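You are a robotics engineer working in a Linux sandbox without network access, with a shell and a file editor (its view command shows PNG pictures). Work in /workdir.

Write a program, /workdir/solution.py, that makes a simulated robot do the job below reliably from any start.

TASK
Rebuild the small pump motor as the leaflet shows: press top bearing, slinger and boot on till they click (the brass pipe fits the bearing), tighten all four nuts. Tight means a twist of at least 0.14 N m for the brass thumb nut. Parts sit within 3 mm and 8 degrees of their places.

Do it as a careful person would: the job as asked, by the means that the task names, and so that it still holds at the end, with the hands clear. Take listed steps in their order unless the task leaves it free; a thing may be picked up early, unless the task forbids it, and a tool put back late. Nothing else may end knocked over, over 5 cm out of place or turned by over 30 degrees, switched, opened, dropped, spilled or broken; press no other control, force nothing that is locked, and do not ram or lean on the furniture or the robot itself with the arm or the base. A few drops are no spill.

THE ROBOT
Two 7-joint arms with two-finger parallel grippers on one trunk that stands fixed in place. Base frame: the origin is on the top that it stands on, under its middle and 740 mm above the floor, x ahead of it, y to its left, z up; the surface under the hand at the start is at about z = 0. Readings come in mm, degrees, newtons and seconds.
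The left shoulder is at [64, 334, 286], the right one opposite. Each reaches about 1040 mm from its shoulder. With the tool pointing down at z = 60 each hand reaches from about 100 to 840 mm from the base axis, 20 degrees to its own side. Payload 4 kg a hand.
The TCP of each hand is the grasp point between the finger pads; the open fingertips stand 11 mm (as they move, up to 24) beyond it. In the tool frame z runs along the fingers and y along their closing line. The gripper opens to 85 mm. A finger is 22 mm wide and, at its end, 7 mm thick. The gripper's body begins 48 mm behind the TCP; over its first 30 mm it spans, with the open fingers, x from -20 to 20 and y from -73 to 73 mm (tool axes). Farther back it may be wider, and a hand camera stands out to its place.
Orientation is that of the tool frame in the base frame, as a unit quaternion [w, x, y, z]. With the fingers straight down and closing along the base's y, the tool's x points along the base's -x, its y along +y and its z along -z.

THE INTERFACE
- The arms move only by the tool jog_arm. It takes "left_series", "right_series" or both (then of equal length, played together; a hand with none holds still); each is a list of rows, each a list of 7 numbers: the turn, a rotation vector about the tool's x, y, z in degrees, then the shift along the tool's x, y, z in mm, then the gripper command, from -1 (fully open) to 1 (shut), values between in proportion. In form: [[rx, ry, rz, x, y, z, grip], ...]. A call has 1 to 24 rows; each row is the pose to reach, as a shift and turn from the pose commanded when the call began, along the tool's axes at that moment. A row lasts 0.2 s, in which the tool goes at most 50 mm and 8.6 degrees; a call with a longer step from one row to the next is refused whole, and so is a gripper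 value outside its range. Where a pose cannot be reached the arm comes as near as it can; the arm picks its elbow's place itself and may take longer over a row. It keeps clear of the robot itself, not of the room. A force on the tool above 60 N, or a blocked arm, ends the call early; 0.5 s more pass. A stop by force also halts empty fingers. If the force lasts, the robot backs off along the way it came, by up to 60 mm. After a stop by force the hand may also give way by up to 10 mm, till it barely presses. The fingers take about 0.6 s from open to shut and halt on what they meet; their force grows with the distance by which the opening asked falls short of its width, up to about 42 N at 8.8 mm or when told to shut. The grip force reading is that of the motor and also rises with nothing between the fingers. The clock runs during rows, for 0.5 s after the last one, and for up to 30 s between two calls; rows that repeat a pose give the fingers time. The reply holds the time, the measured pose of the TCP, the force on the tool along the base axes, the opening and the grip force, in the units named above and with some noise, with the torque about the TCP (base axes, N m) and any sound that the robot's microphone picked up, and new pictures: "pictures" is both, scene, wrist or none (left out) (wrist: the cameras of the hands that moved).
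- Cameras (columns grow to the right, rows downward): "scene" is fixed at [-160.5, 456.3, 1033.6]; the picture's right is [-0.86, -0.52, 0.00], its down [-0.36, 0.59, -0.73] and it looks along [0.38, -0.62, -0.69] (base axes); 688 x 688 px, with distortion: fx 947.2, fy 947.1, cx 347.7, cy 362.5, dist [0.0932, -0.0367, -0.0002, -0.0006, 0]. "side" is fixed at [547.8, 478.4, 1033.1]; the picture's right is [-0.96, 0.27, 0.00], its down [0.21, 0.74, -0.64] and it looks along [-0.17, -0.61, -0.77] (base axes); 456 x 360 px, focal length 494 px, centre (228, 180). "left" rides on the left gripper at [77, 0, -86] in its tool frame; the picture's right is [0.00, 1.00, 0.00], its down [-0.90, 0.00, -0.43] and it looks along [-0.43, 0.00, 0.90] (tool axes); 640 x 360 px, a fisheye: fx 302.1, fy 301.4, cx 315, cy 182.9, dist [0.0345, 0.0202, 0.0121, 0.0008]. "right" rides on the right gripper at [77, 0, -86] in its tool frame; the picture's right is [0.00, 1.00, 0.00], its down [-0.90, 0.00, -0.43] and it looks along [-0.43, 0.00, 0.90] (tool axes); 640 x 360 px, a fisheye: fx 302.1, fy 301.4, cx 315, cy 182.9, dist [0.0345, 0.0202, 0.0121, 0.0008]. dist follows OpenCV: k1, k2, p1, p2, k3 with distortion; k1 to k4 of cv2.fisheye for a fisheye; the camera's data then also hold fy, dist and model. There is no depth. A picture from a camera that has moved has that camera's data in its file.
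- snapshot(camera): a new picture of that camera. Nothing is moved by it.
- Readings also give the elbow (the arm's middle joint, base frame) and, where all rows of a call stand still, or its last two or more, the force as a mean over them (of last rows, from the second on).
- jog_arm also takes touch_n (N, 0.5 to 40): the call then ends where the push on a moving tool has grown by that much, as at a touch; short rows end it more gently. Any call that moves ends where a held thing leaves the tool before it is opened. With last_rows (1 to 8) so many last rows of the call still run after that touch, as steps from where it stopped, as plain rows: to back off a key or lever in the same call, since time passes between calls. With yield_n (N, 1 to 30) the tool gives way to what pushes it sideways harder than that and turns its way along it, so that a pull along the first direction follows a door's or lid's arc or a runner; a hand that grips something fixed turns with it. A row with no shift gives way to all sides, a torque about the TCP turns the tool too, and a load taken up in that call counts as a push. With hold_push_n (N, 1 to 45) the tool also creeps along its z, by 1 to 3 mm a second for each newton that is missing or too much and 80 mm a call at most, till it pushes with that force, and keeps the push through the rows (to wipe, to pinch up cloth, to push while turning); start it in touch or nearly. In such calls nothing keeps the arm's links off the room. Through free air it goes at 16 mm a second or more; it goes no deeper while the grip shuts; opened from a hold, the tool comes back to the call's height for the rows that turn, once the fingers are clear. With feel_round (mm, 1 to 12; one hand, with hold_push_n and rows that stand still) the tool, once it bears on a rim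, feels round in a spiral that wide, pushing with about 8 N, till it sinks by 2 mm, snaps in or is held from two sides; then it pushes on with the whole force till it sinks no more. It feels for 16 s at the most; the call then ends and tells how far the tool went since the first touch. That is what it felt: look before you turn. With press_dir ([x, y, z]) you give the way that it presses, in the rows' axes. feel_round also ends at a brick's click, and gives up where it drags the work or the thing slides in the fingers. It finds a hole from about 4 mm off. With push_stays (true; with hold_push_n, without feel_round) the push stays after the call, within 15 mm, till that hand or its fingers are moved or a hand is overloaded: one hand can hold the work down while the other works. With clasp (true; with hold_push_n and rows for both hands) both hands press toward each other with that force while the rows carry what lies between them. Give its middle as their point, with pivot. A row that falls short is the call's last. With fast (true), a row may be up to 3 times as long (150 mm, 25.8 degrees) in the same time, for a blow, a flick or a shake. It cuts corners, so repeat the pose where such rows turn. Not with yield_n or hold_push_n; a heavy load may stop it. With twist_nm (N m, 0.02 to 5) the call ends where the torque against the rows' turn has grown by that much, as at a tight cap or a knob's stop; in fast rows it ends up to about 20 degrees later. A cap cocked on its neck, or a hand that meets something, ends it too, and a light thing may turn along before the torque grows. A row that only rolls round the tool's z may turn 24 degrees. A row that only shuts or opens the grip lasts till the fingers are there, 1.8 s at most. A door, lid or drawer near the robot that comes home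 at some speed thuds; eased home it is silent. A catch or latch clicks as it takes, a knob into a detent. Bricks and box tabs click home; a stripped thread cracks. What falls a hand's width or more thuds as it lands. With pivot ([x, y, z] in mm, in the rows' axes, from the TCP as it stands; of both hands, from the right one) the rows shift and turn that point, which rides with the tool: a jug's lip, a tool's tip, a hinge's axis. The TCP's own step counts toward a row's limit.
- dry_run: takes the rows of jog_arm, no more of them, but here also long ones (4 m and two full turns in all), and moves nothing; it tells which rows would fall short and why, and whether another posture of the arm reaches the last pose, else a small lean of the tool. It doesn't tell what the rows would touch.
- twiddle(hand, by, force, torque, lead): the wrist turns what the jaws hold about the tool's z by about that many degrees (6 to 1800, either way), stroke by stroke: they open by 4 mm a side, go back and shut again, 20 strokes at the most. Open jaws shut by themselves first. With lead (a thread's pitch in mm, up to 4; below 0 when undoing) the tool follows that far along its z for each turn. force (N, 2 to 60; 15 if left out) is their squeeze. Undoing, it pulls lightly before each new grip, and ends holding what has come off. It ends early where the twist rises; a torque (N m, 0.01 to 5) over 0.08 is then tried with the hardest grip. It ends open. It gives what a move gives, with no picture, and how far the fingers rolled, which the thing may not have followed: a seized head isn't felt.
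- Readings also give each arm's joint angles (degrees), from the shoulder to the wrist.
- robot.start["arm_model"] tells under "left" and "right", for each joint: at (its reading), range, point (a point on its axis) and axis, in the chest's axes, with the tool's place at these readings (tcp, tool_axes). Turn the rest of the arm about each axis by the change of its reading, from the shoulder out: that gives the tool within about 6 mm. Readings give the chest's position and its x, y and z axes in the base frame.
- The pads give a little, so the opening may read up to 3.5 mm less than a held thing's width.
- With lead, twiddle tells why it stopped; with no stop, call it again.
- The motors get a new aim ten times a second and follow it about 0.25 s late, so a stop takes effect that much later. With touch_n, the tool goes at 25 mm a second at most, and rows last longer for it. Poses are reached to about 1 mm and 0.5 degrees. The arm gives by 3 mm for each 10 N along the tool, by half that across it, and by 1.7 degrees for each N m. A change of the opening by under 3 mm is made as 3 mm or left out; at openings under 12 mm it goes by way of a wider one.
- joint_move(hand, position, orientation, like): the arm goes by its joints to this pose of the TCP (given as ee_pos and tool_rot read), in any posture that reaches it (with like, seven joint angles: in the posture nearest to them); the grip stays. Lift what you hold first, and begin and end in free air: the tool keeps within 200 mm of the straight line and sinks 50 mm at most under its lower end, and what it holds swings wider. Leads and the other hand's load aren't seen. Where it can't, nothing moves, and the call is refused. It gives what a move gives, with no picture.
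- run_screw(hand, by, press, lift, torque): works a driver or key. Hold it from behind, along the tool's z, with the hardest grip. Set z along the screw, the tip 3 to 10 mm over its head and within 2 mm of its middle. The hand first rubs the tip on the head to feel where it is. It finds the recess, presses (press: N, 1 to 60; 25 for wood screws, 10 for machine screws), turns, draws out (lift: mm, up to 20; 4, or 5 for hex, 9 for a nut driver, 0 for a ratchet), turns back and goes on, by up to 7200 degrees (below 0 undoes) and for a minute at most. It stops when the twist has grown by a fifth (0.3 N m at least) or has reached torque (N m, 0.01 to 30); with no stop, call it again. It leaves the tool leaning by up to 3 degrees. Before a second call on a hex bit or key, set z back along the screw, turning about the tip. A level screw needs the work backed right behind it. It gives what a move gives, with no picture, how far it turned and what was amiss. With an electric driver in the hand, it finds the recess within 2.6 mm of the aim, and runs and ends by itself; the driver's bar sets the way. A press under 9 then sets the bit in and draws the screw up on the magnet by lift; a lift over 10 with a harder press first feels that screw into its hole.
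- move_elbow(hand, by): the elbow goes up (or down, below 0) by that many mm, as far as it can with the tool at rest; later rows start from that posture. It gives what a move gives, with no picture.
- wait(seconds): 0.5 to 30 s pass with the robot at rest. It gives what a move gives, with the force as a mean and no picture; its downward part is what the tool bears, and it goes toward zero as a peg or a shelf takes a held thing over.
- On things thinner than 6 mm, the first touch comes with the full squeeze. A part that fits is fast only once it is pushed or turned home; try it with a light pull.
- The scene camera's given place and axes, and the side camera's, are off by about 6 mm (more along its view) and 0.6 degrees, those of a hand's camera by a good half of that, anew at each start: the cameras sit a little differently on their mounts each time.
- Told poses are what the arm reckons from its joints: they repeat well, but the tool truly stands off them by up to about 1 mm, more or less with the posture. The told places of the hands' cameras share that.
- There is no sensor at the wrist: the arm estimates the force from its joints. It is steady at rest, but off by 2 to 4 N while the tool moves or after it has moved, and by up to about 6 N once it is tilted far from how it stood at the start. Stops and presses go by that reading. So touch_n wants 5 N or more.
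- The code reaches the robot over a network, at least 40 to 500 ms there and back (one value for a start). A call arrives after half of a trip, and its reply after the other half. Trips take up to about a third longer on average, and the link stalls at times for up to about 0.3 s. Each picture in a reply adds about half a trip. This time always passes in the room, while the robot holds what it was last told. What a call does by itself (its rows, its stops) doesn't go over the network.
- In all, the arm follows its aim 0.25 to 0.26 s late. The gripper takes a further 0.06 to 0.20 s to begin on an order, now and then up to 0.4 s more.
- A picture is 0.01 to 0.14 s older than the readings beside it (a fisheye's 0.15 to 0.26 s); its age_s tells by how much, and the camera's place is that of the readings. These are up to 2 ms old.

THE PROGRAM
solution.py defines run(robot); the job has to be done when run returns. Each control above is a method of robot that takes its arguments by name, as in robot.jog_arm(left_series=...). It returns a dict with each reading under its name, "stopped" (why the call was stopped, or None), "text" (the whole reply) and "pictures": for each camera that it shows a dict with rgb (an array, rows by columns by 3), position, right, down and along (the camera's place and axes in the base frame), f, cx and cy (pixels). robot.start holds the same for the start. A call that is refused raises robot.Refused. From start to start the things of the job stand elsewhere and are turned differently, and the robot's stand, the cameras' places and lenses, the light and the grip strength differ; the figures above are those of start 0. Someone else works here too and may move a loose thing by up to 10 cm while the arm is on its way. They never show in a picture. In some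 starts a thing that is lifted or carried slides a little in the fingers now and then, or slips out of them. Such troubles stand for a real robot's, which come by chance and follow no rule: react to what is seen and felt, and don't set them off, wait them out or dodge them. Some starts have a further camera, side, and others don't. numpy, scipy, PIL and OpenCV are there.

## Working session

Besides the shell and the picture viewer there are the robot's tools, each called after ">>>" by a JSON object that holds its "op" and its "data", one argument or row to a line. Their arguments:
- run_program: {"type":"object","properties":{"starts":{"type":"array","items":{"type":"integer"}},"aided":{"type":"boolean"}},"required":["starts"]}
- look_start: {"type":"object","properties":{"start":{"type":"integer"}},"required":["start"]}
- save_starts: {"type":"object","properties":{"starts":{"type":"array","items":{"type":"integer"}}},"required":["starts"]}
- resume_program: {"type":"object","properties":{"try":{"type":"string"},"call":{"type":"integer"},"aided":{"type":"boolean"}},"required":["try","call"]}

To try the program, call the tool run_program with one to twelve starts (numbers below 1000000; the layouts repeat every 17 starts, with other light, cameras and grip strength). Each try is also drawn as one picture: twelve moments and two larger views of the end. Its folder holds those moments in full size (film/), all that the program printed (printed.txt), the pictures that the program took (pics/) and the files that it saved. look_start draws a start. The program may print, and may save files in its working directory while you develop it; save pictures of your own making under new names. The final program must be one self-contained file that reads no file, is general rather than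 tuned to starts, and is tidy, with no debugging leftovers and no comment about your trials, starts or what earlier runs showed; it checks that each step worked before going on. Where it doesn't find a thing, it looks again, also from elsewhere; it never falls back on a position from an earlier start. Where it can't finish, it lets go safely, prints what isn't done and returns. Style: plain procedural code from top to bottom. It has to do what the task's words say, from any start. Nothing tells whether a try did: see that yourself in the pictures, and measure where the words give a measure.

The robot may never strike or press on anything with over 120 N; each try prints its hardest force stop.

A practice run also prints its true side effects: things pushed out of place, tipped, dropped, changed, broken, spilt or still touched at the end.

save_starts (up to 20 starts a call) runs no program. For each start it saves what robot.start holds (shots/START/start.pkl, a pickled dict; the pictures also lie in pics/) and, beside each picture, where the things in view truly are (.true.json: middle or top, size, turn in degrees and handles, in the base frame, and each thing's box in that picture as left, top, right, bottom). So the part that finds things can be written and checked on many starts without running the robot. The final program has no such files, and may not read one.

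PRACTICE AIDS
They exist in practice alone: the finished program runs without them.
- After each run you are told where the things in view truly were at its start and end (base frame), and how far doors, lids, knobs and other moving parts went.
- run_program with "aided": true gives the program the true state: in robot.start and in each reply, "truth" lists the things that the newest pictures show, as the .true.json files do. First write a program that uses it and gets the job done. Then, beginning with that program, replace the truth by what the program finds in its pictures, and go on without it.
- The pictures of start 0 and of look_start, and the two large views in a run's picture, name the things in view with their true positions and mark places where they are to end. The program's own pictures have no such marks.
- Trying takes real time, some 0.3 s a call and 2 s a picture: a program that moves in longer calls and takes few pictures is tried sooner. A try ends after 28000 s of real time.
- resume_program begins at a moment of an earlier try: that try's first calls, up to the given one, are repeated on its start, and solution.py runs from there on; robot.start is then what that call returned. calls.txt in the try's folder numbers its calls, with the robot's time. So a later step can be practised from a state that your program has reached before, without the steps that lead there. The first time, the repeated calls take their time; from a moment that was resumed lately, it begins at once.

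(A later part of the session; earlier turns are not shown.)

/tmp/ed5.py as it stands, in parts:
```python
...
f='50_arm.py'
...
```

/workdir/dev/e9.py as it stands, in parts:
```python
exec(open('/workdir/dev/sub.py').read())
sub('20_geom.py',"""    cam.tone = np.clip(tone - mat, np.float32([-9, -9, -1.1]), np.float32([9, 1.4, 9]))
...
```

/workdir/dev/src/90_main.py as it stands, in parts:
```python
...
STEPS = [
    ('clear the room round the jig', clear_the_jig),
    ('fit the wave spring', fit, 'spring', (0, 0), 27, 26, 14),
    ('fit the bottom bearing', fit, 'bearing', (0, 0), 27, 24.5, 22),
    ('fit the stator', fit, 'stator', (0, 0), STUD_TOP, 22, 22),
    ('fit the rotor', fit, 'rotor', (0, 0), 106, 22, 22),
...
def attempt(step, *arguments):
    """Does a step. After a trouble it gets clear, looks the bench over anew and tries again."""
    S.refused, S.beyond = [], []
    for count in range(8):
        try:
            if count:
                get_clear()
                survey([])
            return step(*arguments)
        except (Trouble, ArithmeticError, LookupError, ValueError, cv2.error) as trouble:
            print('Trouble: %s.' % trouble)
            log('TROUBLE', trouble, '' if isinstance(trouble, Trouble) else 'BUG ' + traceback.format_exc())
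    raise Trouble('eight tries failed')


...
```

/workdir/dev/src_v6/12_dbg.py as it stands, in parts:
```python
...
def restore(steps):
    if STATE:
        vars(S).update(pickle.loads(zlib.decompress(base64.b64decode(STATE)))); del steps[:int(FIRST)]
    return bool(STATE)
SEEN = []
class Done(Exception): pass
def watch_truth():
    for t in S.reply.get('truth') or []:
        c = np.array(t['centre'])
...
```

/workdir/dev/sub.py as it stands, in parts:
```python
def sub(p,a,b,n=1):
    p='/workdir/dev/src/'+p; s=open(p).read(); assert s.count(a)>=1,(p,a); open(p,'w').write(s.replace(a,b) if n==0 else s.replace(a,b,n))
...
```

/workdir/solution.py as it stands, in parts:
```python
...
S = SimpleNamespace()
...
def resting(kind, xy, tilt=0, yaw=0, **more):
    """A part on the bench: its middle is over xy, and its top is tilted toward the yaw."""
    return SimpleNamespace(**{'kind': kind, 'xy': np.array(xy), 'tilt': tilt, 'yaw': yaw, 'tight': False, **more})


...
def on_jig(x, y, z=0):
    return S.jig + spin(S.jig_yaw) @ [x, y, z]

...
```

```bash
cd /workdir; cat dev/src/60_pick.py
```

```text
# ---------------------------------------------------------------- taking parts and putting them down

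def rise_of(part):
    """How far a part rises over the fingertips that hold it."""
    return 2 * radius_of(part.kind) if part.tilt else height_of(part.kind) - GRIPS[part.kind][1]


def is_askew(part, heading):
    return part.tilt % 180 and abs(wrap(part.yaw - heading, 180)) > 8


def span_of(part, heading):
    """How wide a part is between fingers with this heading."""
    if not part.tilt:
        return 2 * GRIPS[part.kind][0]
    slant = abs(math.sin(math.radians(part.tilt)) * math.sin(math.radians(part.yaw - heading)))
    across, length, cos = 2 * radius_of(part.kind), height_of(part.kind), math.sqrt(1 - slant ** 2)
    return across * cos + length * slant if length < 35 else (across + 22 * slant) / (cos + 1e-6)


def grasp_pose(part, heading, lean):
    """The pose that holds a part; a leaning hand holds it near the fingers' low corner.

    A fallen part is held by its widest tube.
    """
    sin, cos = math.sin(math.radians(abs(lean))), math.cos(math.radians(lean))
    if part.tilt:
        foot, axes = frame_of(part)
        z0, z1 = max(SHAPES[part.kind], key=lambda tube: tube[1])[2:4]
        point = foot + axes[:, 2] * np.clip((z0 + z1) / 2, *((z1 - 20, z1) if part.tilt < 135 else (z0, z0 + 20)))
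        spare = point[2] - S.bench - part.floor - 1.5
        across = max(0, 11 - spare / (sin + cos)) * np.clip(lean / 45, -1, 1)
        inside = min(8, (spare - (11 - abs(across)) * sin) / cos)
    else:
        _, height, under = GRIPS[part.kind]
        across, inside = np.clip(lean / 4, -9, 9), 0
        point = np.array([*part.xy, S.bench + part.floor + max(height, under + 1.5 + (11 - abs(across)) * sin)])
    tips = fingertip(min(85, span_of(part, heading)))
    return np.array([*(point - tool_axes(heading, lean) @ [across, 0, tips - inside]), heading, lean])


def hover_pose(part, grasp):
    return backed(grasp, rise_of(part) + 32 + (35 if radius_of(part.kind) > 25 and not part.tilt else 0))


def suits_jig(kind, yaw):
    """Whether a part with this yaw in the hand can be fitted: on the stator the fingers must pass between the studs."""
    return kind != 'stator' or abs(wrap(yaw, 90)) < 17 and abs(wrap(yaw)) > 45


def ways_to_take(part):
    """Groups of headings and leans, each with what it costs; the better groups first.

    A standing part is best taken upright, a fallen one with the wrist leaning toward its top, so that the hand can stand it up.
    Where there is no room for that, it is taken askew, to be laid elsewhere.
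    """
    around, leans = part.yaw + np.arange(0, 360, 5), range(-60, 46, 5)
    if not part.tilt:
        return [[(heading, 0, 0) for heading in around if suits_jig(part.kind, part.yaw - heading)],
                [(heading, lean, abs(lean) / 4) for heading in around for lean in leans]]
    if part.tilt == 180:
        return [[(heading, lean, abs(abs(lean) - 50) / 2) for heading in around for lean in leans]]
    ways = [(part.yaw + turn, lean, lean * side) for turn, side in ((0, 1), (180, -1)) for lean in leans]
    either = part.kind in EITHER_WAY_UP and part.tilt == 90
    return [[(heading, lean, abs((abs(toward) if either else toward) - min(45, part.tilt / 2))) for heading, lean, toward in ways],
            [(heading, lean, abs(wrap(heading - part.yaw, 90)) / 2 + abs(lean) / 4)
             for heading in around for lean in leans if span_of(part, heading) < 76]]


def grasps(part, room):
    """Yields the poses and openings with which the part can be taken, the best first."""
    for ways, least in zip(ways_to_take(part), (0 if part.tilt == 180 else 2, 0)):
        options = []
        for (heading, lean, cost), margin in itertools.product(ways, (6, 3)):
            pose, width = grasp_pose(part, heading, lean), min(85, span_of(part, heading) + 2 * margin)
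            side = (pose[:2] + 310 * math.sin(math.radians(lean)) * unit(heading)) - S.base
            if np.linalg.norm(side) > 200 and abs(wrap(heading - bearing_of(side))) < 170:
                spare = hand_gap(room, pose[:3], tool_axes(heading, lean), width)
                if spare > least:
                    options.append((cost + 40 / spare + 12 / margin + abs(wrap(heading)) / 90, pose, width))
        for _, pose, width in sorted(options, key=lambda o: o[0]):
            hover = hover_pose(part, pose)
            if hand_gap(room, hover[:3], tool_axes(*pose[3:]), width) > 0 and reachable(pose, hover, spare=3 * (part.tilt > 0)):
                yield pose, width


def can_take(part, room):
    return next(grasps(part, room), None) is not None


def face_nameplate(part):
    """Looks at the stator from its sides until it is clear which way its nameplate faces. Returns whether it is."""
    cams, tried, aim, doubt, room = [], [], part.yaw, 360, free_room()
    for _ in range(7):
        poses = [np.array([*(part.xy + out * unit(side)), z, side + turn, 0])
                 for side in range(0, 360, 15) for out, z, turn in ((60, 150, 0), (100, 230, 0), (190, 260, 180))
                 if all(abs(wrap(side - old)) > 25 for old in tried)]
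        poses.sort(key=lambda p: abs(wrap(bearing_of(p[:2] - part.xy) - aim)) + p[2] / 4)
        pose = next((p for p in poses if hand_gap(room, p[:3], tool_axes(*p[3:]), 85) > 12 and reachable(p)), None)
        if pose is None:
            break
        tried.append(bearing_of(pose[:2] - part.xy))
        cams += filter(None, [view_from(pose)])
        if not cams:
            continue
        part.yaw, doubt, seen = nameplate(cams, examine(cams, 'stator', part.xy).xy)
        log('nameplate', part.yaw, doubt)
        if doubt < 9:
            break
        aim = part.yaw if doubt < 90 else np.convolve(np.tile(seen, 3), np.hanning(121), 'same')[360:720].argmin()
    return doubt < 30


def gauge(cam, carried=True):
    """Measures how the held part sits in the fingers; one that was carried may have slid down and tipped in them."""
    held, tall = S.held, height_of(S.held.kind) > 50
    if held_askew():
        return
    hang = ([0, 0, fingertip(held.width) - 3] - held.foot) @ held.axes[:, 2]
    middle = held.foot + held.axes[:, 2] * hang

    def sits(x):
        tilt = turn_about((0, 1, 0), x[3])
        return middle + tilt @ (held.foot - middle + x[:3]), tilt @ held.axes

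    def seen(x):
        foot, axes = sits(x)
        return cam.tcp + cam.tool @ foot, cam.tool @ axes

    across, down, tip = (0.75, 2.2, 1.5) if carried else (1.5, 0.2, 0.2)
    spread = np.array([across, 0.15 if len(S.centres) > 1 else 0.7, down, tip if tall else 0.01])
    steps = np.stack(np.meshgrid(*(np.arange(-n, n + 1) * 0.5 for n in (8, round(3 * spread[1]), round(6 * down)))), -1)
    steps, options = steps.reshape(-1, 3), []
    slides = np.arange(0, max(1, height_of(held.kind) - hang + 3), 9) if carried else [0]
    for slide, tilt in itertools.product(slides, range(-12, 13) if tall and carried else [0]):
        prior = np.r_[[0, np.median(S.centres or [0]) - held.foot[1], 0] - slide * held.axes[:, 2], 0]
        origin, axes = seen(prior + [0, 0, 0, tilt])
        edges = outline_in(cam, held.kind, origin, axes)
        scores = edge_score(cam, edges, steps @ cam.tool.T) - 0.004 * (((steps / spread[:3]) ** 2).sum(1) + abs(tilt))
        options.append((scores.max() - 0.1 * (slide > 0), prior, prior + [*steps[scores.argmax()], tilt],
                        placed(edges, -origin @ axes, axes.T)))
    S.options = options  #DBG
    score, prior, start, edges = max(options, key=lambda o: o[0])
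    x, share = fit_edges(lambda x: [(cam, placed(edges, *seen(x)))], start, spread, (2, 1.5, 1.5), prior)
    log('gauge', held.kind, round(score, 2), x.round(2).tolist(), share)
    if share > 0.3:
        held.foot, held.axes = sits(x)
        if radius_of(held.kind) >= 15 and not carried:
            S.centres.append(held.foot[1])
    versus_truth()  #DBG


def reach_round(part, pose):
    """Lowers the open fingers round a part. Where one of them lands on it, they try a little to either side.

    On the jig they may come down on a low ledge beside it.
    """
    across, middle = tool_axes(*pose[3:])[:, 1], np.median(S.centres or [0]) / 2
    for shift in (0, math.copysign(1.2, middle), -math.copysign(1.2, middle)):
        goal = pose - np.r_[across * (middle + shift), 0, 0]
        move(backed(goal, rise_of(part) + 5))
        if not jog(goal, step=4, touch_n=9):
            return
        if part.floor and here()[2] < goal[2] + 6:
            return move(backed(here(), 1))
    S.let_down.append(part)
    raise Trouble('the fingers do not go round the ' + part.kind)


def close_on(part):
    """Shuts the fingers on a part. Returns a picture of it, and the least opening at which they still hold it."""
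    cam, span = look(here(), width=0), span_of(part, here()[3])
    least = min(height_of(part.kind), 1.4 * radius_of(part.kind)) if is_askew(part, here()[3]) else span
    if not least - 4 < opening() < span + 2:
        S.let_down.append(part)
        raise Trouble('the fingers missed the ' + part.kind)
    return cam, min(least, opening() + 1) - 3.5


def room_round(part, *others):
    return free_room([part, *others], floor=part.floor)


def hover_over(part):
    """Brings the open hand over a part. Returns the pose that is to hold it."""
    for pose, width in itertools.islice(grasps(part, room_round(part)), 0, 40, 5):
        with contextlib.suppress(NoWay):
            log('take', part.kind, pose, width)
            travel(hover_pose(part, pose), width)
            return pose
    raise Trouble('the hand has no room to take the ' + part.kind)


def strokes(part):
    """Yields the poses, openings and level shifts with which one finger can push a part into the open, the best first."""
    foot, axes = frame_of(part)
    rims, options = rim_points(part.kind) @ axes.T + foot, []
    for floor in {part.floor, PLATE if rims[:, 2].max() > PLATE + 5 else part.floor}:
        before, after = free_room(floor=floor), free_room([part], floor=floor)
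        for heading, side in itertools.product(range(0, 360, 10), (1, -1)):
            way = side * tool_axes(heading, 0)[:, 1]
            path = min(gap(after, rims + way * by, 0) for by in (15, 30, 45, 60, 75))
            clear = min(gap(after, np.array([[*(part.xy + 60 * way[:2]), z]]), 0) - z / 2 for z in (0, 60, 120))
            for lean, width, aside in itertools.product((0, -15, 15, -30, 30, -45), (85, 50, 0), (0, -6, 6)) if path >= 0 else ():
                behind = ((rims[:, :2] - part.xy) @ way[:2]).min() - 4 + (width / 2 if width else -7.5)
                tips = [*(part.xy + behind * way[:2]), S.bench + floor + 2 + 11 * math.sin(math.radians(abs(lean)))]
                turned = tool_axes(heading, lean)
                tcp = tips - turned @ [aside, 0, fingertip(width)] * [1, 1, 1]
                spare = hand_gap(before, tcp, turned, width)
                if spare > 0 and all(hand_gap(after, tcp + way * by, turned, width) > 0 for by in (20, 40, 64)):
                    cost = 20 / spare + abs(lean) / 6 + abs(aside) / 2 + floor - min(clear, 20) - min(path, 6)
                    options.append((cost, np.array([*tcp, heading, lean]), width, np.r_[way * 64, 0, 0]))
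    for _, pose, width, shift in sorted(options, key=lambda o: o[0]):
        if reachable(pose, pose + shift, raised(pose, 60)):
            yield pose, width, shift


def rake(part):
    """Pushes a part over the bench with one finger, away from what keeps the hand from taking it."""
    for pose, width, shift in itertools.islice(strokes(part), 0, 40, 5):
        with contextlib.suppress(NoWay):
            log('rake', part.kind, part.xy, pose, width, shift)
            travel(raised(pose, 60), width)
            break
    else:
        raise Trouble('the hand has no room to take the ' + part.kind)
    move(raised(pose, 60), hold=3)
    if jog(pose, step=4, touch_n=9):
        move(raised(here(), 2))
    jog(here() + shift, step=4, touch_n=12)
    move(here() - shift / 20)
    part.xy, part.floor = part.xy + (here() - pose)[:2], 0
    move(raised(here(), 60))
    seen = study(part.kind, part.xy)
    if not seen:
        S.let_down.append(part)
        raise Trouble('the %s did not stay where it was pushed' % part.kind)
    part.xy, part.tilt, part.yaw = seen.xy, seen.tilt, seen.yaw


def make_room(part):
    """Where the hand has no room to take a part, it sets a neighbour aside or pushes the part into the open."""
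    for _ in range(3):
        if can_take(part, room_round(part)):
            return
        neighbours = (p for p in sorted(S.loose, key=lambda p: np.linalg.norm(p.xy - part.xy))[1:5] if p.kind != 'pipe')
        other = next((p for p in neighbours if can_take(part, room_round(part, p)) and can_take(p, room_round(p))), None)
        if other:
            take(other)
            set_aside(away_from=part.xy)
        elif part.floor < PLATE + 6:
            rake(part)


def take(part):
    """Takes a part and lifts it a little, clear of the wall."""
    make_room(part)
    pose = hover_over(part)
    if not pinpoint(look(hover_pose(part, pose)), part):
        raise Trouble('the %s is no longer where it was' % part.kind)
    if part.kind == 'pipe' and S.home is None:
        S.home = part.xy
    pose = grasp_pose(part, *pose[3:])
    if part.kind in EITHER_WAY_UP and part.tilt and frame_of(part)[1][:, 2] @ tool_axes(*pose[3:])[:, 2] > 0:
        part.tilt, part.yaw = 180 - part.tilt, part.yaw + 180
    reach_round(part, pose)
    (cam, least), (foot, axes) = close_on(part), frame_of(part)
    foot, axes = (foot - cam.tcp) @ cam.tool, tool_axes(*pose[3:]).T @ axes
    if not is_askew(part, pose[3]):
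        foot[1] = 0
    S.held = SimpleNamespace(kind=part.kind, foot=foot, axes=axes, width=opening(), least=least, part=part)
    S.loose = [p for p in S.loose if p is not part]
    gauge(cam, carried=False)
    move(raised(here(), 30), step=15)
    overhang = S.wall - load_points(*tool())[:, 1].min()
    if overhang > 0:
        move(here() + [0, overhang + 10, 0, 0, 0], step=10)


def held_lean():
    return bearing_of(-S.held.axes[[2, 0], 2])


def held_askew():
    return abs(S.held.axes[1, 2]) > 0.1


def held_yaw(heading):
    """Which way the held part faces when the hand has this heading."""
    return bearing_of(tool_axes(heading, held_lean()) @ S.held.axes[:, 0])


def holding_at(foot, heading):
    """The pose at which the held part stands upright with its foot at that point."""
    return np.array([*(foot - tool_axes(heading, held_lean()) @ S.held.foot), heading, held_lean()])


def held_foot():
    tcp, axes = tool()
    return tcp + axes @ S.held.foot


def depth():
    return held_foot()[2] - S.bench


def sink(pose):
    """Lowers the hand to the pose, or until what it holds bears on something."""
    for _ in range(4):
        before = here()[2]
        if before > pose[2] + 9:
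            jog(raised(pose, 7), step=4, touch_n=7)
        jog(raised(pose, max(0, here()[2] - 9 - pose[2])), step=1, touch_n=5)
        if here()[2] < pose[2] + 5 or here()[2] > before - 3:
            return


def let_go():
    width, S.held = S.held.width, None
    grip(min(85, width + 11))


def leans_to_put_down():
    """The leans with which the hand can put the held part down, the best first.

    A squat part settles by itself from a small tilt; one that can't be stood up in one go is laid on its side.
    """
    upright, squat, now = held_lean(), height_of(S.held.kind) < 30, here()[4]
    if held_askew():
        return [now]
    if not S.held.part.tilt:
        return [upright] + [upright - math.copysign(18, upright)] * (squat and abs(upright) > 30)
    upright = now + wrap(upright - now) if S.held.part.tilt < 150 else now - math.copysign(abs(wrap(upright - now)), now)
    best, less, side = (np.clip(upright - math.copysign(tilt, upright - now), -60, 45) for tilt in (0, 15, 80 if squat else 90))
    return [lean for lean in (best, less) if abs(upright - lean) < (30 if squat else 4)] + [side]


def landing(xy, heading, lean):
    """The pose at which the held part comes down on the bench at xy, and how far the fingertips are over the bench then."""
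    axes = tool_axes(heading, lean)
    middle = axes @ (S.held.foot + S.held.axes[:, 2] * height_of(S.held.kind) / 2)
    tips = (hand_points(round(S.held.width))[0] @ axes[2]).min()
    low = min(load_points(np.zeros(3), axes)[:, 2].min(), tips - 1.5)
    return np.array([*(xy - middle[:2]), S.bench - low, heading, lean]), tips - low


def put_down(xy, heading, lean):
    """Puts the held part on the bench, and returns it. How a part that had fallen rests now is looked at anew."""
    held, offset = S.held, lean - held_lean()
    travel(raised(landing(xy, heading, lean)[0], max(30, 15 + rise_of(held.part))))
    gauge(look(here()))
    pose, spare = landing(xy, heading, np.clip(held_lean() + offset, -62, 47))
    move(raised(pose, 16))
    sink(raised(pose, -min(3, spare - 1)))
    if here()[2] > pose[2] + 7:
        draw_disc(S.heights, xy, reach_of(held.kind), here()[2] - pose[2] + 5)
        raise Trouble('something is in the way of the ' + held.kind)
    part = resting(held.kind, xy, 0, held_yaw(heading))
    let_go()
    S.loose.append(part)
    move(hover_pose(held.part, here()))
    if held.part.tilt:
        part = study(held.kind, xy)
        S.loose[-1:] = filter(None, [part])
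        if not part:
            raise Trouble('the %s did not stay where it was put' % held.kind)
    part.tight = held.part.tight
    return part


def has_room(room, pose, width, least):
    """Whether the hand can come to this pose and leave it with this much room."""
    return (all(hand_gap(room, backed(pose, by)[:3], tool_axes(*pose[3:]), width) > least for by in (0, 60))
            and reachable(pose, backed(pose, 70 + 6 * least), raised(pose, 100), spare=least / 2))


def set_aside(away_from=None):
    """Puts the held part on a free spot from which it can best be taken: standing if it can be, else on its side."""
    room, kind, now, options = free_room(finished=True), S.held.kind, here(), []
    width = min(85, S.held.width + 13)
    for spot in ground_grid(S.jig[:2] + [-330, -430], S.jig[:2] + [130, 240], 15).reshape(-1, 3):
        spare = gap(room, np.array([spot])) - reach_of(kind)
        if spare > 15 and 275 < np.linalg.norm(spot[:2] - S.base) < 600 and (
                away_from is None or np.linalg.norm(spot[:2] - away_from) > 130):
            detour = np.linalg.norm(spot[:2] - now[:2]) / 10 + np.linalg.norm(spot - S.jig) / 20
            cramped = max(0, S.wall + 260 - spot[1], 260 - np.linalg.norm(spot[:2])) / 2
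            options.append((detour + cramped - min(spare, 60), spot[:2]))
    for lean, least, (_, xy) in itertools.product(leans_to_put_down(), (10, 4), sorted(options, key=lambda o: o[0])):
        turned = now[3] + bearing_of(xy - S.base) - bearing_of(now[:2] - S.base)
        for heading in turned + np.array(sorted(range(-150, 181, 30), key=abs)):
            top = tool_axes(heading, lean) @ S.held.axes[:, 2]
            if top[2] < 0.8:
                lying = resting(kind, xy, 90, bearing_of(top))
                again = [grasp_pose(lying, lying.yaw + turn, way) for turn, way in ((180, -45), (0, 45))]
            else:
                again = [grasp_pose(resting(kind, xy), wrap(held_yaw(heading) + 90, 180) * (kind == 'stator'), 0)]
            pose = landing(xy, heading, lean)[0]
            if (gap(room, load_points(pose[:3], tool_axes(heading, lean))) > 10 and has_room(room, pose, width, least)
                    and any(has_room(room, p, width, least) for p in again)):
                log('set aside', kind, pose)
                with contextlib.suppress(NoWay):
                    return put_down(xy, heading, lean)
    raise Trouble('there is no free spot for the ' + kind)


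def standing(kind):
    """The part of this kind that is next to be used, stood up if it has fallen. A bearing that proved tight comes last."""
    parts = [p for p in S.loose if p.kind == kind]
    if not parts:
        raise Trouble('the %s was not found' % kind)
    part = min(parts, key=lambda p: (p.tight, -p.tilt, np.linalg.norm(p.xy - S.jig[:2])))
    for count in range(7):
        if not part.tilt:
            return part
        take(part)
        part = set_aside(away_from=part.xy if count > 1 else None)
    raise Trouble('the %s could not be stood up' % kind)


def fetch(kind):
    """Takes a part of this kind with the hand upright.

    One that needs a leaning hand is first stood elsewhere, and so is a stator whose nameplate doesn't show.
    """
    part = standing(kind)
    for _ in range(4):
        known = kind != 'stator' or face_nameplate(part)
        take(part)
        if known and abs(held_lean()) < 3 and suits_jig(kind, held_yaw(0)):
            return
        part = set_aside(away_from=None if known else part.xy)
    raise Trouble('the %s could not be taken upright' % kind)
```

```bash
cd /workdir; cat dev/src/70_fit.py; cat dev/v.py dev/build.py dev/sub.py
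```

```text
# ---------------------------------------------------------------- fitting parts

def lower_onto(xy, entry, seat, heading):
    """Lowers the held part over a point of the jig, from its entry height until its foot is at its seat."""
    def at(z):
        return holding_at(on_jig(*xy, z), heading)

    travel(at(entry + 20))
    for count in range(3):
        gauge(look(at(entry + 20), step=15))
        move(at(entry + 6))
        sink(at(seat - 2))
        if count and depth() > seat + 2.5:
            jog(here(), hold=3, hold_push_n=8, feel_round=3)
            sink(np.r_[here()[:2], at(seat - 2)[2:]])
        log('foot', (held_foot() - on_jig(*xy)).round(1).tolist(), 'seat', seat)
        if depth() < seat + 2.5:
            return
        move(raised(here(), entry + 6 - depth()), step=10)
    raise Trouble('the %s does not go down to its seat' % S.held.kind)


def spring_shows(cam):
    """Whether a light ring runs round the pocket, between its dark wall and its floor."""
    away = bearing_of(S.jig[:2] - cam.eye[:2])
    points = [[[*(S.jig[:2] + r * unit(away + a)), S.bench + 21] for a in range(-120, 121, 5)] for r in np.arange(9, 16.1, 0.5)]
    light = sample(cam.tone, project(cam, points))[..., 0]
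    ridges = [light[i] - np.maximum(light[i - 4:i].min(0), light[i + 1:i + 5].min(0)) for i in range(4, 11)]
    log('spring shows', np.median(np.max(ridges, 0)))
    return np.median(np.max(ridges, 0)) > 0.09


def inspect(kind, xy, seat, heading):
    """Looks from above at a part's place on the jig. Returns whether the part sits there."""
    pose = np.array([*on_jig(*xy, max(seat + height_of(kind) + 60, 135 + 60 * ('rotor' in S.fitted))), heading, 0])
    if np.linalg.norm(pose[:2] - here()[:2]) < 6:
        move(raised(here(), pose[2] - here()[2]), step=25)
    else:
        travel(pose)
    cam, heights, scores = look(pose, width=max(S.width, 45)), np.arange(-8, 26, 2), []
    if kind == 'spring':
        return spring_shows(cam)
    inner, outer, _, top, colour = SHAPES[kind][kind == 'fan']
    for z in seat + heights:
        origin = on_jig(*xy, z)
        edges = part_outline(kind, cam.eye - origin)
        edges = in_view(cam, placed(edges[edges[:, 2] > height_of(kind) - (5 if kind == 'fan' else 25)], origin, np.eye(3)))
        scores.append(edge_score(cam, edges, disc_grid(1.5, 0.5)).max())
    score = np.array(scores)[abs(heights) <= 2].max()
    face = in_view(cam, circle(*on_jig(*xy, seat + top), (inner + outer) / 2))[:, :3]
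    like = shifted(cam, likeness(cam, colour), face, disc_grid(1.5, 0.5)).mean(1).max()
    log('inspect', kind, round(score, 2), round(max(scores), 2), heights[np.argmax(scores)], like)
    if kind in ('rotor', 'fan', 'sleeve', 'bearing', 'bell') and seat + height_of(kind) > 100:
        find_tip(cam)
    return score * like > (0.23 if kind == 'spacer' else 0.15) and score > 0.85 * max(scores)


def find_tip(cam):
    """Measures where the tip of the shaft is; it leans a little until the end bell is on."""
    origin, shifts = on_jig(0, 0, SHAFT_TOP - height_of('rotor')), disc_grid(5, 0.5)
    edges = part_outline('rotor', cam.eye - origin)
    edges = edges[edges[:, 2] > 112]
    scores = edge_score(cam, placed(edges, origin, np.eye(3)), shifts)
    x, share = fit_edges(lambda x: [(cam, placed(edges, origin + x, np.eye(3)))], shifts[scores.argmax()], [2, 2, 0.3])
    log('tip', x.round(2).tolist(), share, scores.max())
    if share > 0.3:
        S.tip = x[:2] @ spin(S.jig_yaw)[:2, :2]


def shift_by(shift):
    """Shifts the pose that the hand is told to hold, whatever it bears on."""
    count = min(20, math.ceil(np.linalg.norm(shift)))
    grip_order = float(np.clip(1 - S.width / 42.5, -1, 1))
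    rows = [[0, 0, 0, *(shift @ S.aim_axes * min(1, (i + 1) / count)).tolist(), grip_order] for i in range(count + 2)]
    return call('jog_arm', right_series=rows, pictures='none')


def push_home():
    """Pushes down, harder step by step, until a click is heard. The hand leans in to make up for the arm's give."""
    start, clicked, count = here(), False, 0
    step = 3.5 * np.r_[-0.16 * unit(bearing_of(start[:2] - S.base) + 10), -1]
    while not clicked and count < 10 and S.reply['right_ft_force'][2] < 36:
        clicked, count = 'snap' in str(shift_by(step).get('heard')), count + 1
    shift_by(-count * step)
    return clicked


def press_top(xy, top, heading):
    """Presses with the shut fingertips on what stands at a point of the jig. Returns whether it clicked."""
    pose = np.array([*on_jig(*xy, top + fingertip(0)), heading, 0])
    if np.linalg.norm(pose[:2] - here()[:2]) > 6 or abs(wrap(heading - here()[3])) > 20:
        travel(raised(pose, 25))
    move(raised(pose, 25))
    move(raised(pose, 6), width=0, hold=3)
    jog(raised(pose, -6), step=1, touch_n=5)
    log('touch', tool()[0][2] - fingertip(0) - S.bench, 'expected', top)
    clicked = abs(here()[2] - pose[2]) < 4 and push_home()
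    move(raised(here(), 35), step=10)
    return clicked


def hand_pose_over(rotor):
    """A pose from which a bearing can be slid onto the rotor where it stands on the bench, or None."""
    room = free_room([rotor])
    for heading in sorted(range(-150, 151, 15), key=abs):
        low = raised(grasp_pose(resting('bearing', rotor.xy), heading, 0), 85)
        if hand_gap(room, low[:3], tool_axes(heading, 0), 30) > 12 and reachable(low, raised(low, 100)):
            return low
    return None


def is_tight(rotor):
    """Tries the held bearing lightly on the rotor's shaft: a press fit stops at its seat, a plain one slides past."""
    pose = hand_pose_over(rotor)
    if pose is None:
        raise Trouble('there is no room over the rotor')

    def at(z):
        return holding_at(np.array([*rotor.xy, S.bench + z]), pose[3])

    travel(at(185))
    cam = look(at(185))
    gauge(cam)
    blank_out(cam, load_points(cam.tcp, cam.tool))
    if not pinpoint(cam, rotor):
        raise Trouble('the rotor is no longer where it was')
    move(at(170))
    move(at(142), step=15)
    sink(at(88))
    reached = depth()
    log('dry fit', reached)
    move(at(150), step=8)
    if reached > 99:
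        raise Trouble('the bearing does not go onto the shaft')
    return reached > 91.5


def fetch_plain_bearing():
    """The two bearings look alike, but only one is a press fit on the shaft. This takes the other."""
    if not any(p.tight for p in S.loose):
        rotor = standing('rotor')
        if hand_pose_over(rotor) is None:
            take(rotor)
            rotor = set_aside()
        fetch('bearing')
        S.held.part.tight = is_tight(rotor)
        if not S.held.part.tight:
            return
        set_aside()
    fetch('bearing')


def screw(degrees):
    """Turns the nut between the fingers by that much, or until it is tight. Returns how far, and whether it is."""
    rolled, tight, S.held = 0, False, None
    for _ in range(8):
        if tight or rolled > degrees - 20:
            break
        reply = call('twiddle', hand='right', by=min(degrees - rolled, 1800), lead=PITCH, torque=0.2)
        rolled, tight = rolled + reply['fingers rolled'], 'torque asked' in str(reply['stopped'])
    S.width = opening()
    return rolled, tight


def stud_heading(stud):
    return wrap(bearing_of(stud) + 90, 180)

# offline loader: exec(open('dev/v.py').read())
import pickle,glob,json,sys,time,traceback
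for _f in sorted(glob.glob('/workdir/dev/src/*.py')):
    if 'dbg' not in _f: exec(compile(open(_f).read(),_f,'exec'))
np.set_printoptions(suppress=True,precision=3,linewidth=170)
QUIET=False
def log(*a):
    if not QUIET: print(*a)
def load(p): return pickle.load(open(p,'rb'))
def grid(ims,n,path='v/a.png'):
    h=max(i.shape[0] for i in ims); w=max(i.shape[1] for i in ims)
    ims=[cv2.copyMakeBorder(np.ascontiguousarray(i),0,h-i.shape[0],0,w-i.shape[1],0) for i in ims]
    while len(ims)%n: ims.append(ims[0]*0)
    cv2.imwrite(path,np.vstack([np.hstack(ims[i:i+n]) for i in range(0,len(ims),n)])[...,::-1])
def truth(s): return json.load(open(f'/workdir/shots/{s%17}/pics/000_scene.true.json'))['things']
def crop(cam,centre,half,px=300,edges=None,found=None,gamma=0.7):
    u=project(cam,np.array(centre,float)); k=px/(2*half*302/np.linalg.norm(np.array(centre)-cam.eye))
    M=np.array([[-k,0,px/2+k*u[0]],[0,-k,px/2+k*u[1]]])
    im=cv2.warpAffine((255*(cam.rgb/255.)**gamma).astype(np.uint8),M,(px,px),flags=cv2.INTER_CUBIC)
    if edges is not None:
        for i,p in enumerate(project(cam,edges[:,:3])):
            good=found is None or (np.linalg.norm(p-found[1][i])<0.7 and found[2][i]>0.2)
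            cv2.circle(im,tuple(np.round(M@[*p,1]).astype(int).tolist()),1 if px>=250 else 0,(255,0,255) if good else (0,255,255),-1)
    return im
def show(i,centre,half,px=300):
    cam,edges=S.dbg[0][i]; return crop(cam,centre,half,px,edges,S.dbg[1][i])
def pic(run,n):
    v=load(glob.glob(f'/workdir/runs/{run}*/p{n:03d}.pkl')[0]); S.mount=v['mount']; S.held=v['held']; S.jig=v['jig']; S.jig_yaw=v['jig_yaw']; S.bench=0 if v['jig'] is None else v['jig'][2]
    cam=hand_view(v,v['tcp'],v['R'],v['width']); cam.v=v; return cam
def zoom(run,ns,box=(215,100,415,330),k=1.6,cols=4,gamma=0.7):
    grid([cv2.resize((255*(pic(run,n).rgb[box[1]:box[3],box[0]:box[2]]/255.)**gamma).astype(np.uint8),None,fx=k,fy=k,interpolation=cv2.INTER_CUBIC) for n in ns],cols)
def upgrade(st):
    for p in st['loose']+st.get('let_down',[]): p.__dict__.setdefault('floor',0)
    if st.get('pipe'): st['pipe'].held.part.__dict__.setdefault('floor',0)
    vars(S).update(st)
    if 'seated' not in st:
        fits=[x[2:] for x in STEPS if x[1] is fit][:len([k for k in S.fitted if k!='pipe'])]
        S.seated=[resting(f[0],on_jig(*(f[1] or (0,0)))[:2],floor=f[4]) for f in fits]
def overlay(cams,part,px=260,half=None):
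    f,a=frame_of(part); mid=f+a[:,2]*height_of(part.kind)/2
    return [crop(c,mid,half or max(radius_of(part.kind),height_of(part.kind)/2)*1.3+12,px,outline_in(c,part.kind,f,a)) for c in cams]
#!/usr/bin/env python3
# build.py [final] | [resume RUNFOLDER STEP]
import sys,glob,re,base64,zlib,ast
final='final' in sys.argv
src=''.join(open(f).read() for f in sorted(glob.glob('/workdir/dev/src/*.py')) if not(final and 'dbg' in f))
if final:
    src=''.join(l for l in src.splitlines(True) if not l.rstrip().endswith('#DBG') and not l.strip().startswith('log('))
else:
    state='None'
    if 'resume' in sys.argv:
        d,step=sys.argv[2:4]
        state=repr(base64.b64encode(zlib.compress(open(f'{d}/state_{step}.pkl','rb').read())).decode())
        n=re.findall(r'=== step %s after call (\d+)'%step,open(d+'/log.txt').read())[-1]
        print('resume',d,'call',n); src+=f'\nFIRST={step!r}\nCALLS[0]={n}\n'
    last=[a[5:] for a in sys.argv if a.startswith('last=')]
    src+=f'\nSTATE={state}\nLAST={last[0] if last else 99}\n'
if not final: src+='''
_run = run
def run(robot):
    try: _run(robot)
    except Done: pass
'''
if final: src=src.replace('\n         survey(find_jig())','\n        survey(find_jig())')
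ast.parse(src); open('/workdir/solution.py','w').write(src); print(len(src.splitlines()),'lines')
def sub(p,a,b,n=1):
    p='/workdir/dev/src/'+p; s=open(p).read(); assert s.count(a)>=1,(p,a); open(p,'w').write(s.replace(a,b) if n==0 else s.replace(a,b,n))
def cut(f,a,b,new):
    p='/workdir/dev/src/'+f; s=open(p).read(); i=s.index(a); j=s.index(b,i) if b else len(s); open(p,'w').write(s[:i]+new+s[j:])
```

```bash
cd /workdir; export OMP_NUM_THREADS=1; cp -r dev/src dev/src_v7; cat > /tmp/e.py <<'EOF'
exec(open('/workdir/dev/sub.py').read())
sub('90_main.py','except (Trouble, ArithmeticError, LookupError, ValueError, cv2.error)','except (Trouble, ArithmeticError, LookupError, TypeError, ValueError, cv2.error)')
sub('60_pick.py',' * [1, 1, 1]','')
sub('12_dbg.py',"""del steps[:int(FIRST)]
""","""del steps[:int(FIRST)]
        for p in S.loose + S.let_down + ([S.pipe.held.part] if S.pipe else []): p.__dict__.setdefault('floor', 0)
        if not S.seated:
            fits = [x[2:] for x in STEPS if x[1] is fit][:len([k for k in S.fitted if k != 'pipe'])]
            S.seated = [resting(f[0], on_jig(*(f[1] or (0, 0)))[:2], floor=f[4]) for f in fits]
""")
EOF
python3 /tmp/e.py; cat dev/fake.py; sed -n 1860,1945p runs/028_start16/solution.py
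```

```text
# offline logic test: python3 dev/fake.py [layouts]
exec(open('dev/v.py').read())
import copy,os
QUIET=not os.environ.get('V')
def states():
    out={}
    for d in sorted(glob.glob('runs/02[23]_start*')):
        out[int(d.split('start')[1])%17]=load(d+'/state_0.pkl')
    ref=out[0]
    for s,o in load('dev/state007.pkl').items():
        if s not in out:
            n=copy.deepcopy(ref); n.update({k:o[k] for k in ('heights','wall','jig','jig_yaw','bench','loose','corner')})
            for p in n['loose']: p.tight=False; p.yaw=0.
            for p in n['loose']:
                if p.kind=='stator': p.yaw=[t['yaw'] for t in truth(s) if 'stator' in t['name']][0]+180
            out[s]=n
    for o in out.values():
        o['heights'][o['heights']==11]=8
        o.update(beyond=[],trail=[],refused=[],let_down=[],home=None,bare=None)
        for p in o['loose']: p.tilt=0; p.floor=0
        o['seated']=[]
        vars(S).update(o); g=map_ground()
        if o['heights'].shape!=g.shape[:2]:
            c=np.float32((g[...,1::-1]-o['corner'][::-1])/2); o['heights']=cv2.remap(o['heights'],c,None,cv2.INTER_NEAREST,borderMode=cv2.BORDER_REPLICATE); o['corner']=g[0,0,:2]
        vars(S).update(o); draw_disc(o['heights'],(0,0),50,999); draw_disc(o['heights'],(60,330),50,999)
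    return dict(sorted(out.items()))
class Fake:
    class Refused(Exception): pass
    def __init__(s,q):
        s.q=q; s.p,s.R=arm_points(q)[:2]; s.w=85; s.t=0; s.n=0; s.pics=0; s.jm=0; s.short=[]
    def reply(s,**k):
        s.n+=1; x,y,z,w=Rotation.from_matrix(s.R).as_quat()
        return {'right_ee_pos':s.p.tolist(),'right_tool_rot':[w,x,y,z],'right_width':s.w,'right_ft_force':[0,0,0],'right_joint angles':s.q.tolist(),'text':'','stopped':None,'pictures':{'right':None},'time_s':s.t,**k}
    def track(s):
        for i in range(40):
            tcp,axes,points,joints=arm_points(s.q)
            e=np.r_[(s.p-tcp)/300,Rotation.from_matrix(s.R@axes.T).as_rotvec()]
            if abs(e).max()<1e-3: break
            J=np.vstack([np.cross(joints,tcp-points).T/300,joints.T]); st=J.T@np.linalg.solve(J@J.T+1e-4*np.eye(6),e)
            s.q=np.clip(s.q+np.degrees(st)*min(1,.2/abs(st).max()),*S.arm.range.T)
        else: s.short.append((STEP[0],s.p.round().tolist(),s.q.round().tolist(),round(abs(e[:3]).max()*300,1),round(abs(e[3:]).max()*57,1)))
        if arm_points(s.q)[2][[3,5],1].min()<S.wall+50: s.short.append(('wall',STEP[0]))
    def jog_arm(s,right_series,pictures,**k):
        assert 1<=len(right_series)<=24
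        rows=np.array(right_series); d=np.diff(np.vstack([np.zeros(7),rows]),axis=0)
        assert np.linalg.norm(d[:,3:6],axis=1).max()<=50 and np.linalg.norm(d[:,:3],axis=1).max()<=8.6
        r=rows[-1]; s.p=s.p+s.R@r[3:6]; s.R=s.R@Rotation.from_rotvec(r[:3],degrees=True).as_matrix(); s.track()
        w=(1-r[6])*42.5
        s.w=w if w>0 else (2*KIND[0] if KIND[0] else 0)
        s.t+=0.2*len(rows)+1; s.pics+=pictures!='none'
        return s.reply(heard='snap')
    def joint_move(s,hand,position,orientation,like):
        s.t+=abs(np.array(like)-s.q).max()/20+1; s.jm+=1
        s.q=np.array(like); s.p=np.array(position); w,x,y,z=orientation; s.R=Rotation.from_quat([x,y,z,w]).as_matrix(); return s.reply()
    def twiddle(s,hand,by,lead,torque):
        turn=-100 if s.q[6]>0 else 100
        s.R=s.R@spin(-turn); s.q[6]+=turn; s.track(); s.w=33
        if by<1700: return s.reply(**{'fingers rolled':min(by,850)})
        s.tw=getattr(s,'tw',0)+1
        return s.reply(**{'fingers rolled':500 if s.tw<5 else 3,'stopped':'the torque asked for'})
KIND=[None]; STEP=[0]; EV=[]
def note(*a): pass
def keep(*a): pass
def versus_truth(): pass
def hand_view(picture,tcp,axes,width): return SimpleNamespace(tcp=tcp,tool=axes,eye=tcp+axes@[77,0,-86])
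def pinpoint(cam,part): return True
def gauge(cam,carried=True): pass
def blank_out(*a): pass
def examine(cams,kind,xy): return resting(kind,xy)
def nameplate(cams,xy): return [p.yaw for p in S.loose if p.kind=='stator'][0],0,0
def in_view(cam,e): return e
def edge_score(*a): return np.array([1.])
def find_tip(cam): pass
def map_bench(cams): pass
def find_parts(*a): return S.loose
_close=close_on
def close_on(part): KIND[0]=span_of(part,here()[3])/2; return _close(part)
def shifted(*a): return np.ones((1,1))
def likeness(*a): pass
_press=press_top
def press_top(*a):
    KIND[0]=None
    global jog
    j=jog
    def jj(pose,**k): return j(raised(pose,6) if k.get('touch_n')==5 else pose,**k)
    jog=jj
    try: return _press(*a)
    finally: jog=j
_tight=is_tight
def is_tight(r): _tight(r); return TIGHT
_aside=set_aside
def set_aside(**k): EV.append('%s:%s(%d)'%(STEP[0],S.held.kind,held_lean())); return _aside(**k)
_route=find_route
ROUTES=[]
def find_route(room,goal,least):
    r=_route(room,goal,least); ROUTES.append(0 if r is None else len(r)); return r
if __name__=='__main__':
  for s,st in states().items():
    if sys.argv[1:] and str(s) not in sys.argv[1:]: continue
    vars(S).clear(); vars(S).update(copy.deepcopy(st)); TIGHT=s%2; EV.clear(); ROUTES.clear()
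    pose=np.array([*(S.jig[:2]+[-130,30]),300,0,0]); S.robot=F=Fake(posture(pose)); S.reply=F.reply(); S.aim,S.aim_axes=tool(); t0=time.time(); ok='OK'
    for i,step in enumerate(STEPS):
        STEP[0]=i; log('===',step[0])
        try: step[1](*step[2:])
        except Trouble as e: ok='FAIL %s: %s'%(step[0],e); break
    else:
        get_clear(); view_from([*(S.jig[:2] + [0, -60]), 300, 0, 0])
    print(s,ok,'t %.0f calls %d jm %d pics %d cpu %.0f'%(F.t,F.n,F.jm,F.pics,time.time()-t0),'noroute',ROUTES.count(0),'via',sum(r>3 for r in ROUTES),' '.join(EV),F.short[:3],flush=True)
STATE=None
LAST=99

_run = run
def run(robot):
    try: _run(robot)
    except Done: pass

# experiment: drops injected on the way to the jig
_lower = lower_onto; RNG = []; ONCE = set(); DROP = [None]
class Stuck(Exception): pass
def motor_views(kind):
    TAG[0] = 'motor %s %d' % (kind, len(ONCE)); room = free_room(); seen = []
    for side in range(0, 360, 60):
        for z in (185, 230):
            poses = [np.array([*(S.jig[:2] + 110 * unit(side) - 40 * unit(side + t)), z, side + t, 0]) for t in (90, -90)]
            poses = [p for p in sorted(poses, key=lambda p: abs(wrap(p[3] - here()[3]))) if hand_gap(room, p[:3], tool_axes(*p[3:]), 85) > 10 and reachable(p)]
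            if poses and view_from(poses[0]):
                seen += [t for t in S.reply.get('truth') or [] if kind in t['name']]; break
    TAG[0] = 'after'
def lower_onto(xy, entry, seat, heading):
    if not RNG: RNG.append(np.random.default_rng(int(abs(S.mount[0]) * 1e4)))
    rng = RNG[0]; kind = S.held.kind; key = len(S.fitted), kind; first = key not in ONCE; ONCE.add(key)
    if S.reply['time_s'] > 2100: raise Done
    if not first or kind in ('stator', 'spring') or rng.random() > (0.3 if kind in ('bearing', 'bell') and 'stator' not in S.fitted else 0.6):
        return _lower(xy, entry, seat, heading)
    goal = holding_at(on_jig(*xy, max(entry + 20, 180 if 'rotor' in S.fitted else 150) + rng.uniform(0, 35)), heading)
    d = np.r_[unit(bearing_of(goal[:2] - here()[:2])), 0, 0, 0]
    back = rng.uniform(0, 70) if rng.random() < 0.65 else rng.uniform(80, 200)
    p = goal - back * d
    try: travel(p - 20 * d)
    except NoWay: return _lower(xy, entry, seat, heading)
    speed = min(18, 4 + back / 3)
    move(p - speed * d)
    w = min(85, opening() + 10); S.held = None; S.width = w
    rows = [[0, 0, 0, *((d[:3] * speed * (i + 1)) @ S.aim_axes).tolist(), 1. if i < 1 else float(1 - w / 42.5)] for i in range(3)]
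    call('jog_arm', right_series=rows + rows[-1:] * 6, pictures='none')
    log('INJECT', kind, 'at', (p[:2] - S.jig[:2]).round(), 'z', round(p[2]), 'fitted', len(S.fitted))
    move(raised(here(), max(0, 230 - here()[2])))
    view_from([*(S.jig[:2] + [-45, 0]), 260, 0, 0])
    known = [q.xy for q in S.loose if q.kind == kind] + [on_jig(*s)[:2] for s in STUDS[:S.fitted.count(kind)] if kind in ('nut', 'spacer')] + [S.jig[:2]] * (kind == 'bearing' and kind in S.fitted and 'stator' not in S.fitted)
    ts = [t for t in S.reply.get('truth') or [] if kind in t['name'] and all(np.linalg.norm(t['centre'][:2] - k) > 6 for k in known) and not (kind == 'bearing' and 24 < t['centre'][2] < 29)]
    for t in ts: log('LANDED', kind, (t['centre'] - S.jig).round(), 'tilt', t['tilt'], 'yaw', t['yaw'], t['foot_top_z'])
    DROP[0] = kind
    if any(t['foot_top_z'][0] > 4 and np.linalg.norm(t['centre'][:2] - on_jig(*xy)[:2]) > 3 for t in ts): raise Stuck
    raise Trouble('injected drop of the ' + kind)
def screw(degrees):
    let_go(); return 0, True
_inspect = inspect
def inspect(kind, xy, seat, heading):
    return _inspect(kind, xy, 127.5 if kind == 'nut' else seat, heading) or (kind == 'nut' and DROP[0] != 'nut')
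_take = take
def take(part):
    _take(part); DROP[0] = None
def attempt(step, *arguments):
    S.refused = []
    if step is tighten_nuts or step in (press_bearing, put_pipe_back) and not S.pipe or step in (press_slinger, press_boot): return
    try:
        for count in range(4):
            try:
                if count:
                    get_clear(); survey([])
                return step(*arguments)
            except (Trouble, ArithmeticError, LookupError, ValueError, cv2.error) as trouble:
                log('TROUBLE', trouble, '' if isinstance(trouble, Trouble) else 'BUG ' + traceback.format_exc())
                if 'was not found' in str(trouble): break
    except Stuck: pass
    kind = arguments[0] if step is fit else 'pipe'
    log('GIVEN UP', kind)
    try:
        get_clear(); motor_views(kind)
    except Trouble as trouble: log('TROUBLE', trouble)
    if step is fit: S.fitted.append(kind)
    if kind in ('rotor', 'bell'): raise Done
    if kind == 'pipe': SHAPES['pipe0'] = None; del SHAPES['pipe0']; S.fitted.append('pipe')
    if kind == 'bearing' and S.fitted.count(kind) == 2: SKIP.append(1)
SKIP = []
_attempt = attempt
def attempt(step, *arguments):
    if SKIP and step in (set_pipe_on, press_bearing, put_pipe_back): return
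    return _attempt(step, *arguments)
```

```bash
cd /workdir; grep -n "=== step\|TROUBLE" runs/031_start213/log.txt | head -30; sed -n 25,45p runs/031_start213/calls.txt | cut -c1-200
```

```text
38:[23 60/99] === step 0 after call 23 clear the room round the jig
39:[23 60/100] === step 1 after call 23 fit the wave spring
59:[34 89/139] TROUBLE the spring slipped out of the fingers 
126:[67 176/278] TROUBLE the spring was not found 
190:[98 260/408] === step 2 after call 98 fit the bottom bearing
218:[114 289/452] TROUBLE something is in the way of the rotor 
231:[122 301/474] TROUBLE something is in the way of the rotor 
245:[131 317/499] TROUBLE something is in the way of the rotor 
299:[161 386/596] TROUBLE the bearing is no longer where it was 
354:[188 480/734] TROUBLE there is no free spot for the bearing 
356:[189 484/742] TROUBLE there is no free spot for the bearing 
357:[189 484/744] TROUBLE there is no free spot for the bearing 
358:[189 484/745] TROUBLE there is no free spot for the bearing 
25 75.3 s jog_arm
26 76.6 s jog_arm
27 78.0 s jog_arm
28 79.1 s jog_arm
29 80.3 s jog_arm
30 82.0 s jog_arm
31 83.4 s jog_arm
32 84.8 s jog_arm
33 87.3 s joint_move
34 88.6 s jog_arm
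35 90.3 s jog_arm
36 94.2 s jog_arm
37 96.5 s joint_move
38 98.5 s jog_arm
39 101.0 s joint_move
40 102.3 s jog_arm
41 104.8 s joint_move
42 106.1 s jog_arm
43 108.6 s joint_move
44 109.9 s jog_arm
45 113.7 s joint_move
```

```bash
cd /workdir; export OMP_NUM_THREADS=1; sed -i 's/^def find_tip(cam): pass/def find_tip(cam): pass\ndef spring_shows(cam): return True/' dev/fake.py; (python3 dev/fake.py > /tmp/fake.txt 2>&1 &) ; python3 dev/build.py resume runs/031_start213 1 last=3; sed -i 's/^CALLS\[0\]=23/CALLS[0]=34/' solution.py
```

```text
resume runs/031_start213 call 23
2142 lines
```

>>> {"op": "resume_program", "data": {
  "try": "031_start213",
  "call": 34
}}

```text
start 213: the program ran to its end; ended at 570 s after 218 calls; force stops 0; side effects: none; picture: runs/032_start213/film.png
truly, at the start (base frame, mm): wave spring middle [329.0, 178.0, 4.0], turned -3.0 degrees; small ball bearing middle [463.0, -384.0, 5.0], turned -80.0 degrees; small stator middle [252.0, -181.0, 40.0], turned -92.0 degrees; small rotor middle [170.0, -175.0, 69.0], turned -71.0 degrees; cooling fan middle [490.0, -266.0, 14.0], turned 2.0 degrees; brass shaft sleeve middle [283.0, 197.0, 6.0], turned 160.0 degrees; small end bell middle [212.0, -327.0, 16.0], turned 139.0 degrees; stud spacer middle [327.0, -115.0, 5.0], turned 111.0 degrees; stud spacer middle [478.0, 90.0, 5.0], turned -12.0 degrees; stud spacer middle [155.0, 165.0, 5.0], turned 87.0 degrees; stud spacer middle [395.0, 173.0, 5.0], turned -177.0 degrees; small capacitor middle [288.0, 14.0, 32.0], turned 172.0 degrees; small ball bearing middle [109.0, -110.0, 5.0], turned 170.0 degrees; brass thumb nut middle [231.0, -82.0, 7.0], turned 46.0 degrees; brass thumb nut middle [334.0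, -238.0, 7.0], turned 8.0 degrees; brass thumb nut middle [273.0, -83.0, 7.0], turned -3.0 degrees
truly, at the end (base frame, mm): wave spring middle [380.0, 67.0, 18.0], turned 60.0 degrees; small ball bearing middle [380.0, 68.0, 27.0], turned -10.0 degrees; small stator middle [252.0, -181.0, 40.0], turned -92.0 degrees; small rotor middle [411.0, -77.0, 69.0], turned -89.0 degrees; cooling fan middle [490.0, -266.0, 14.0], turned 2.0 degrees; brass shaft sleeve middle [283.0, 197.0, 6.0], turned 160.0 degrees; small end bell middle [212.0, -327.0, 16.0], turned 139.0 degrees; stud spacer middle [327.0, -115.0, 5.0], turned 111.0 degrees; stud spacer middle [478.0, 90.0, 5.0], turned -12.0 degrees; stud spacer middle [155.0, 165.0, 5.0], turned 87.0 degrees; stud spacer middle [395.0, 173.0, 5.0], turned -177.0 degrees; small capacitor middle [288.0, 14.0, 32.0], turned 172.0 degrees; small ball bearing middle [486.0, -138.0, 5.0], turned 143.0 degrees; brass thumb nut middle [231.0, -82.0, 7.0], turned 46.0 degrees; brass thumb nut middle [334.0, -238.0, 7.0], turned 8.0 degrees; brass thumb nut middle [273.0, -83.0, 7.0], turned -3.0 degrees
Trouble: the spring is no longer where it was.
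Trouble: the spring slipped out of the fingers.
```

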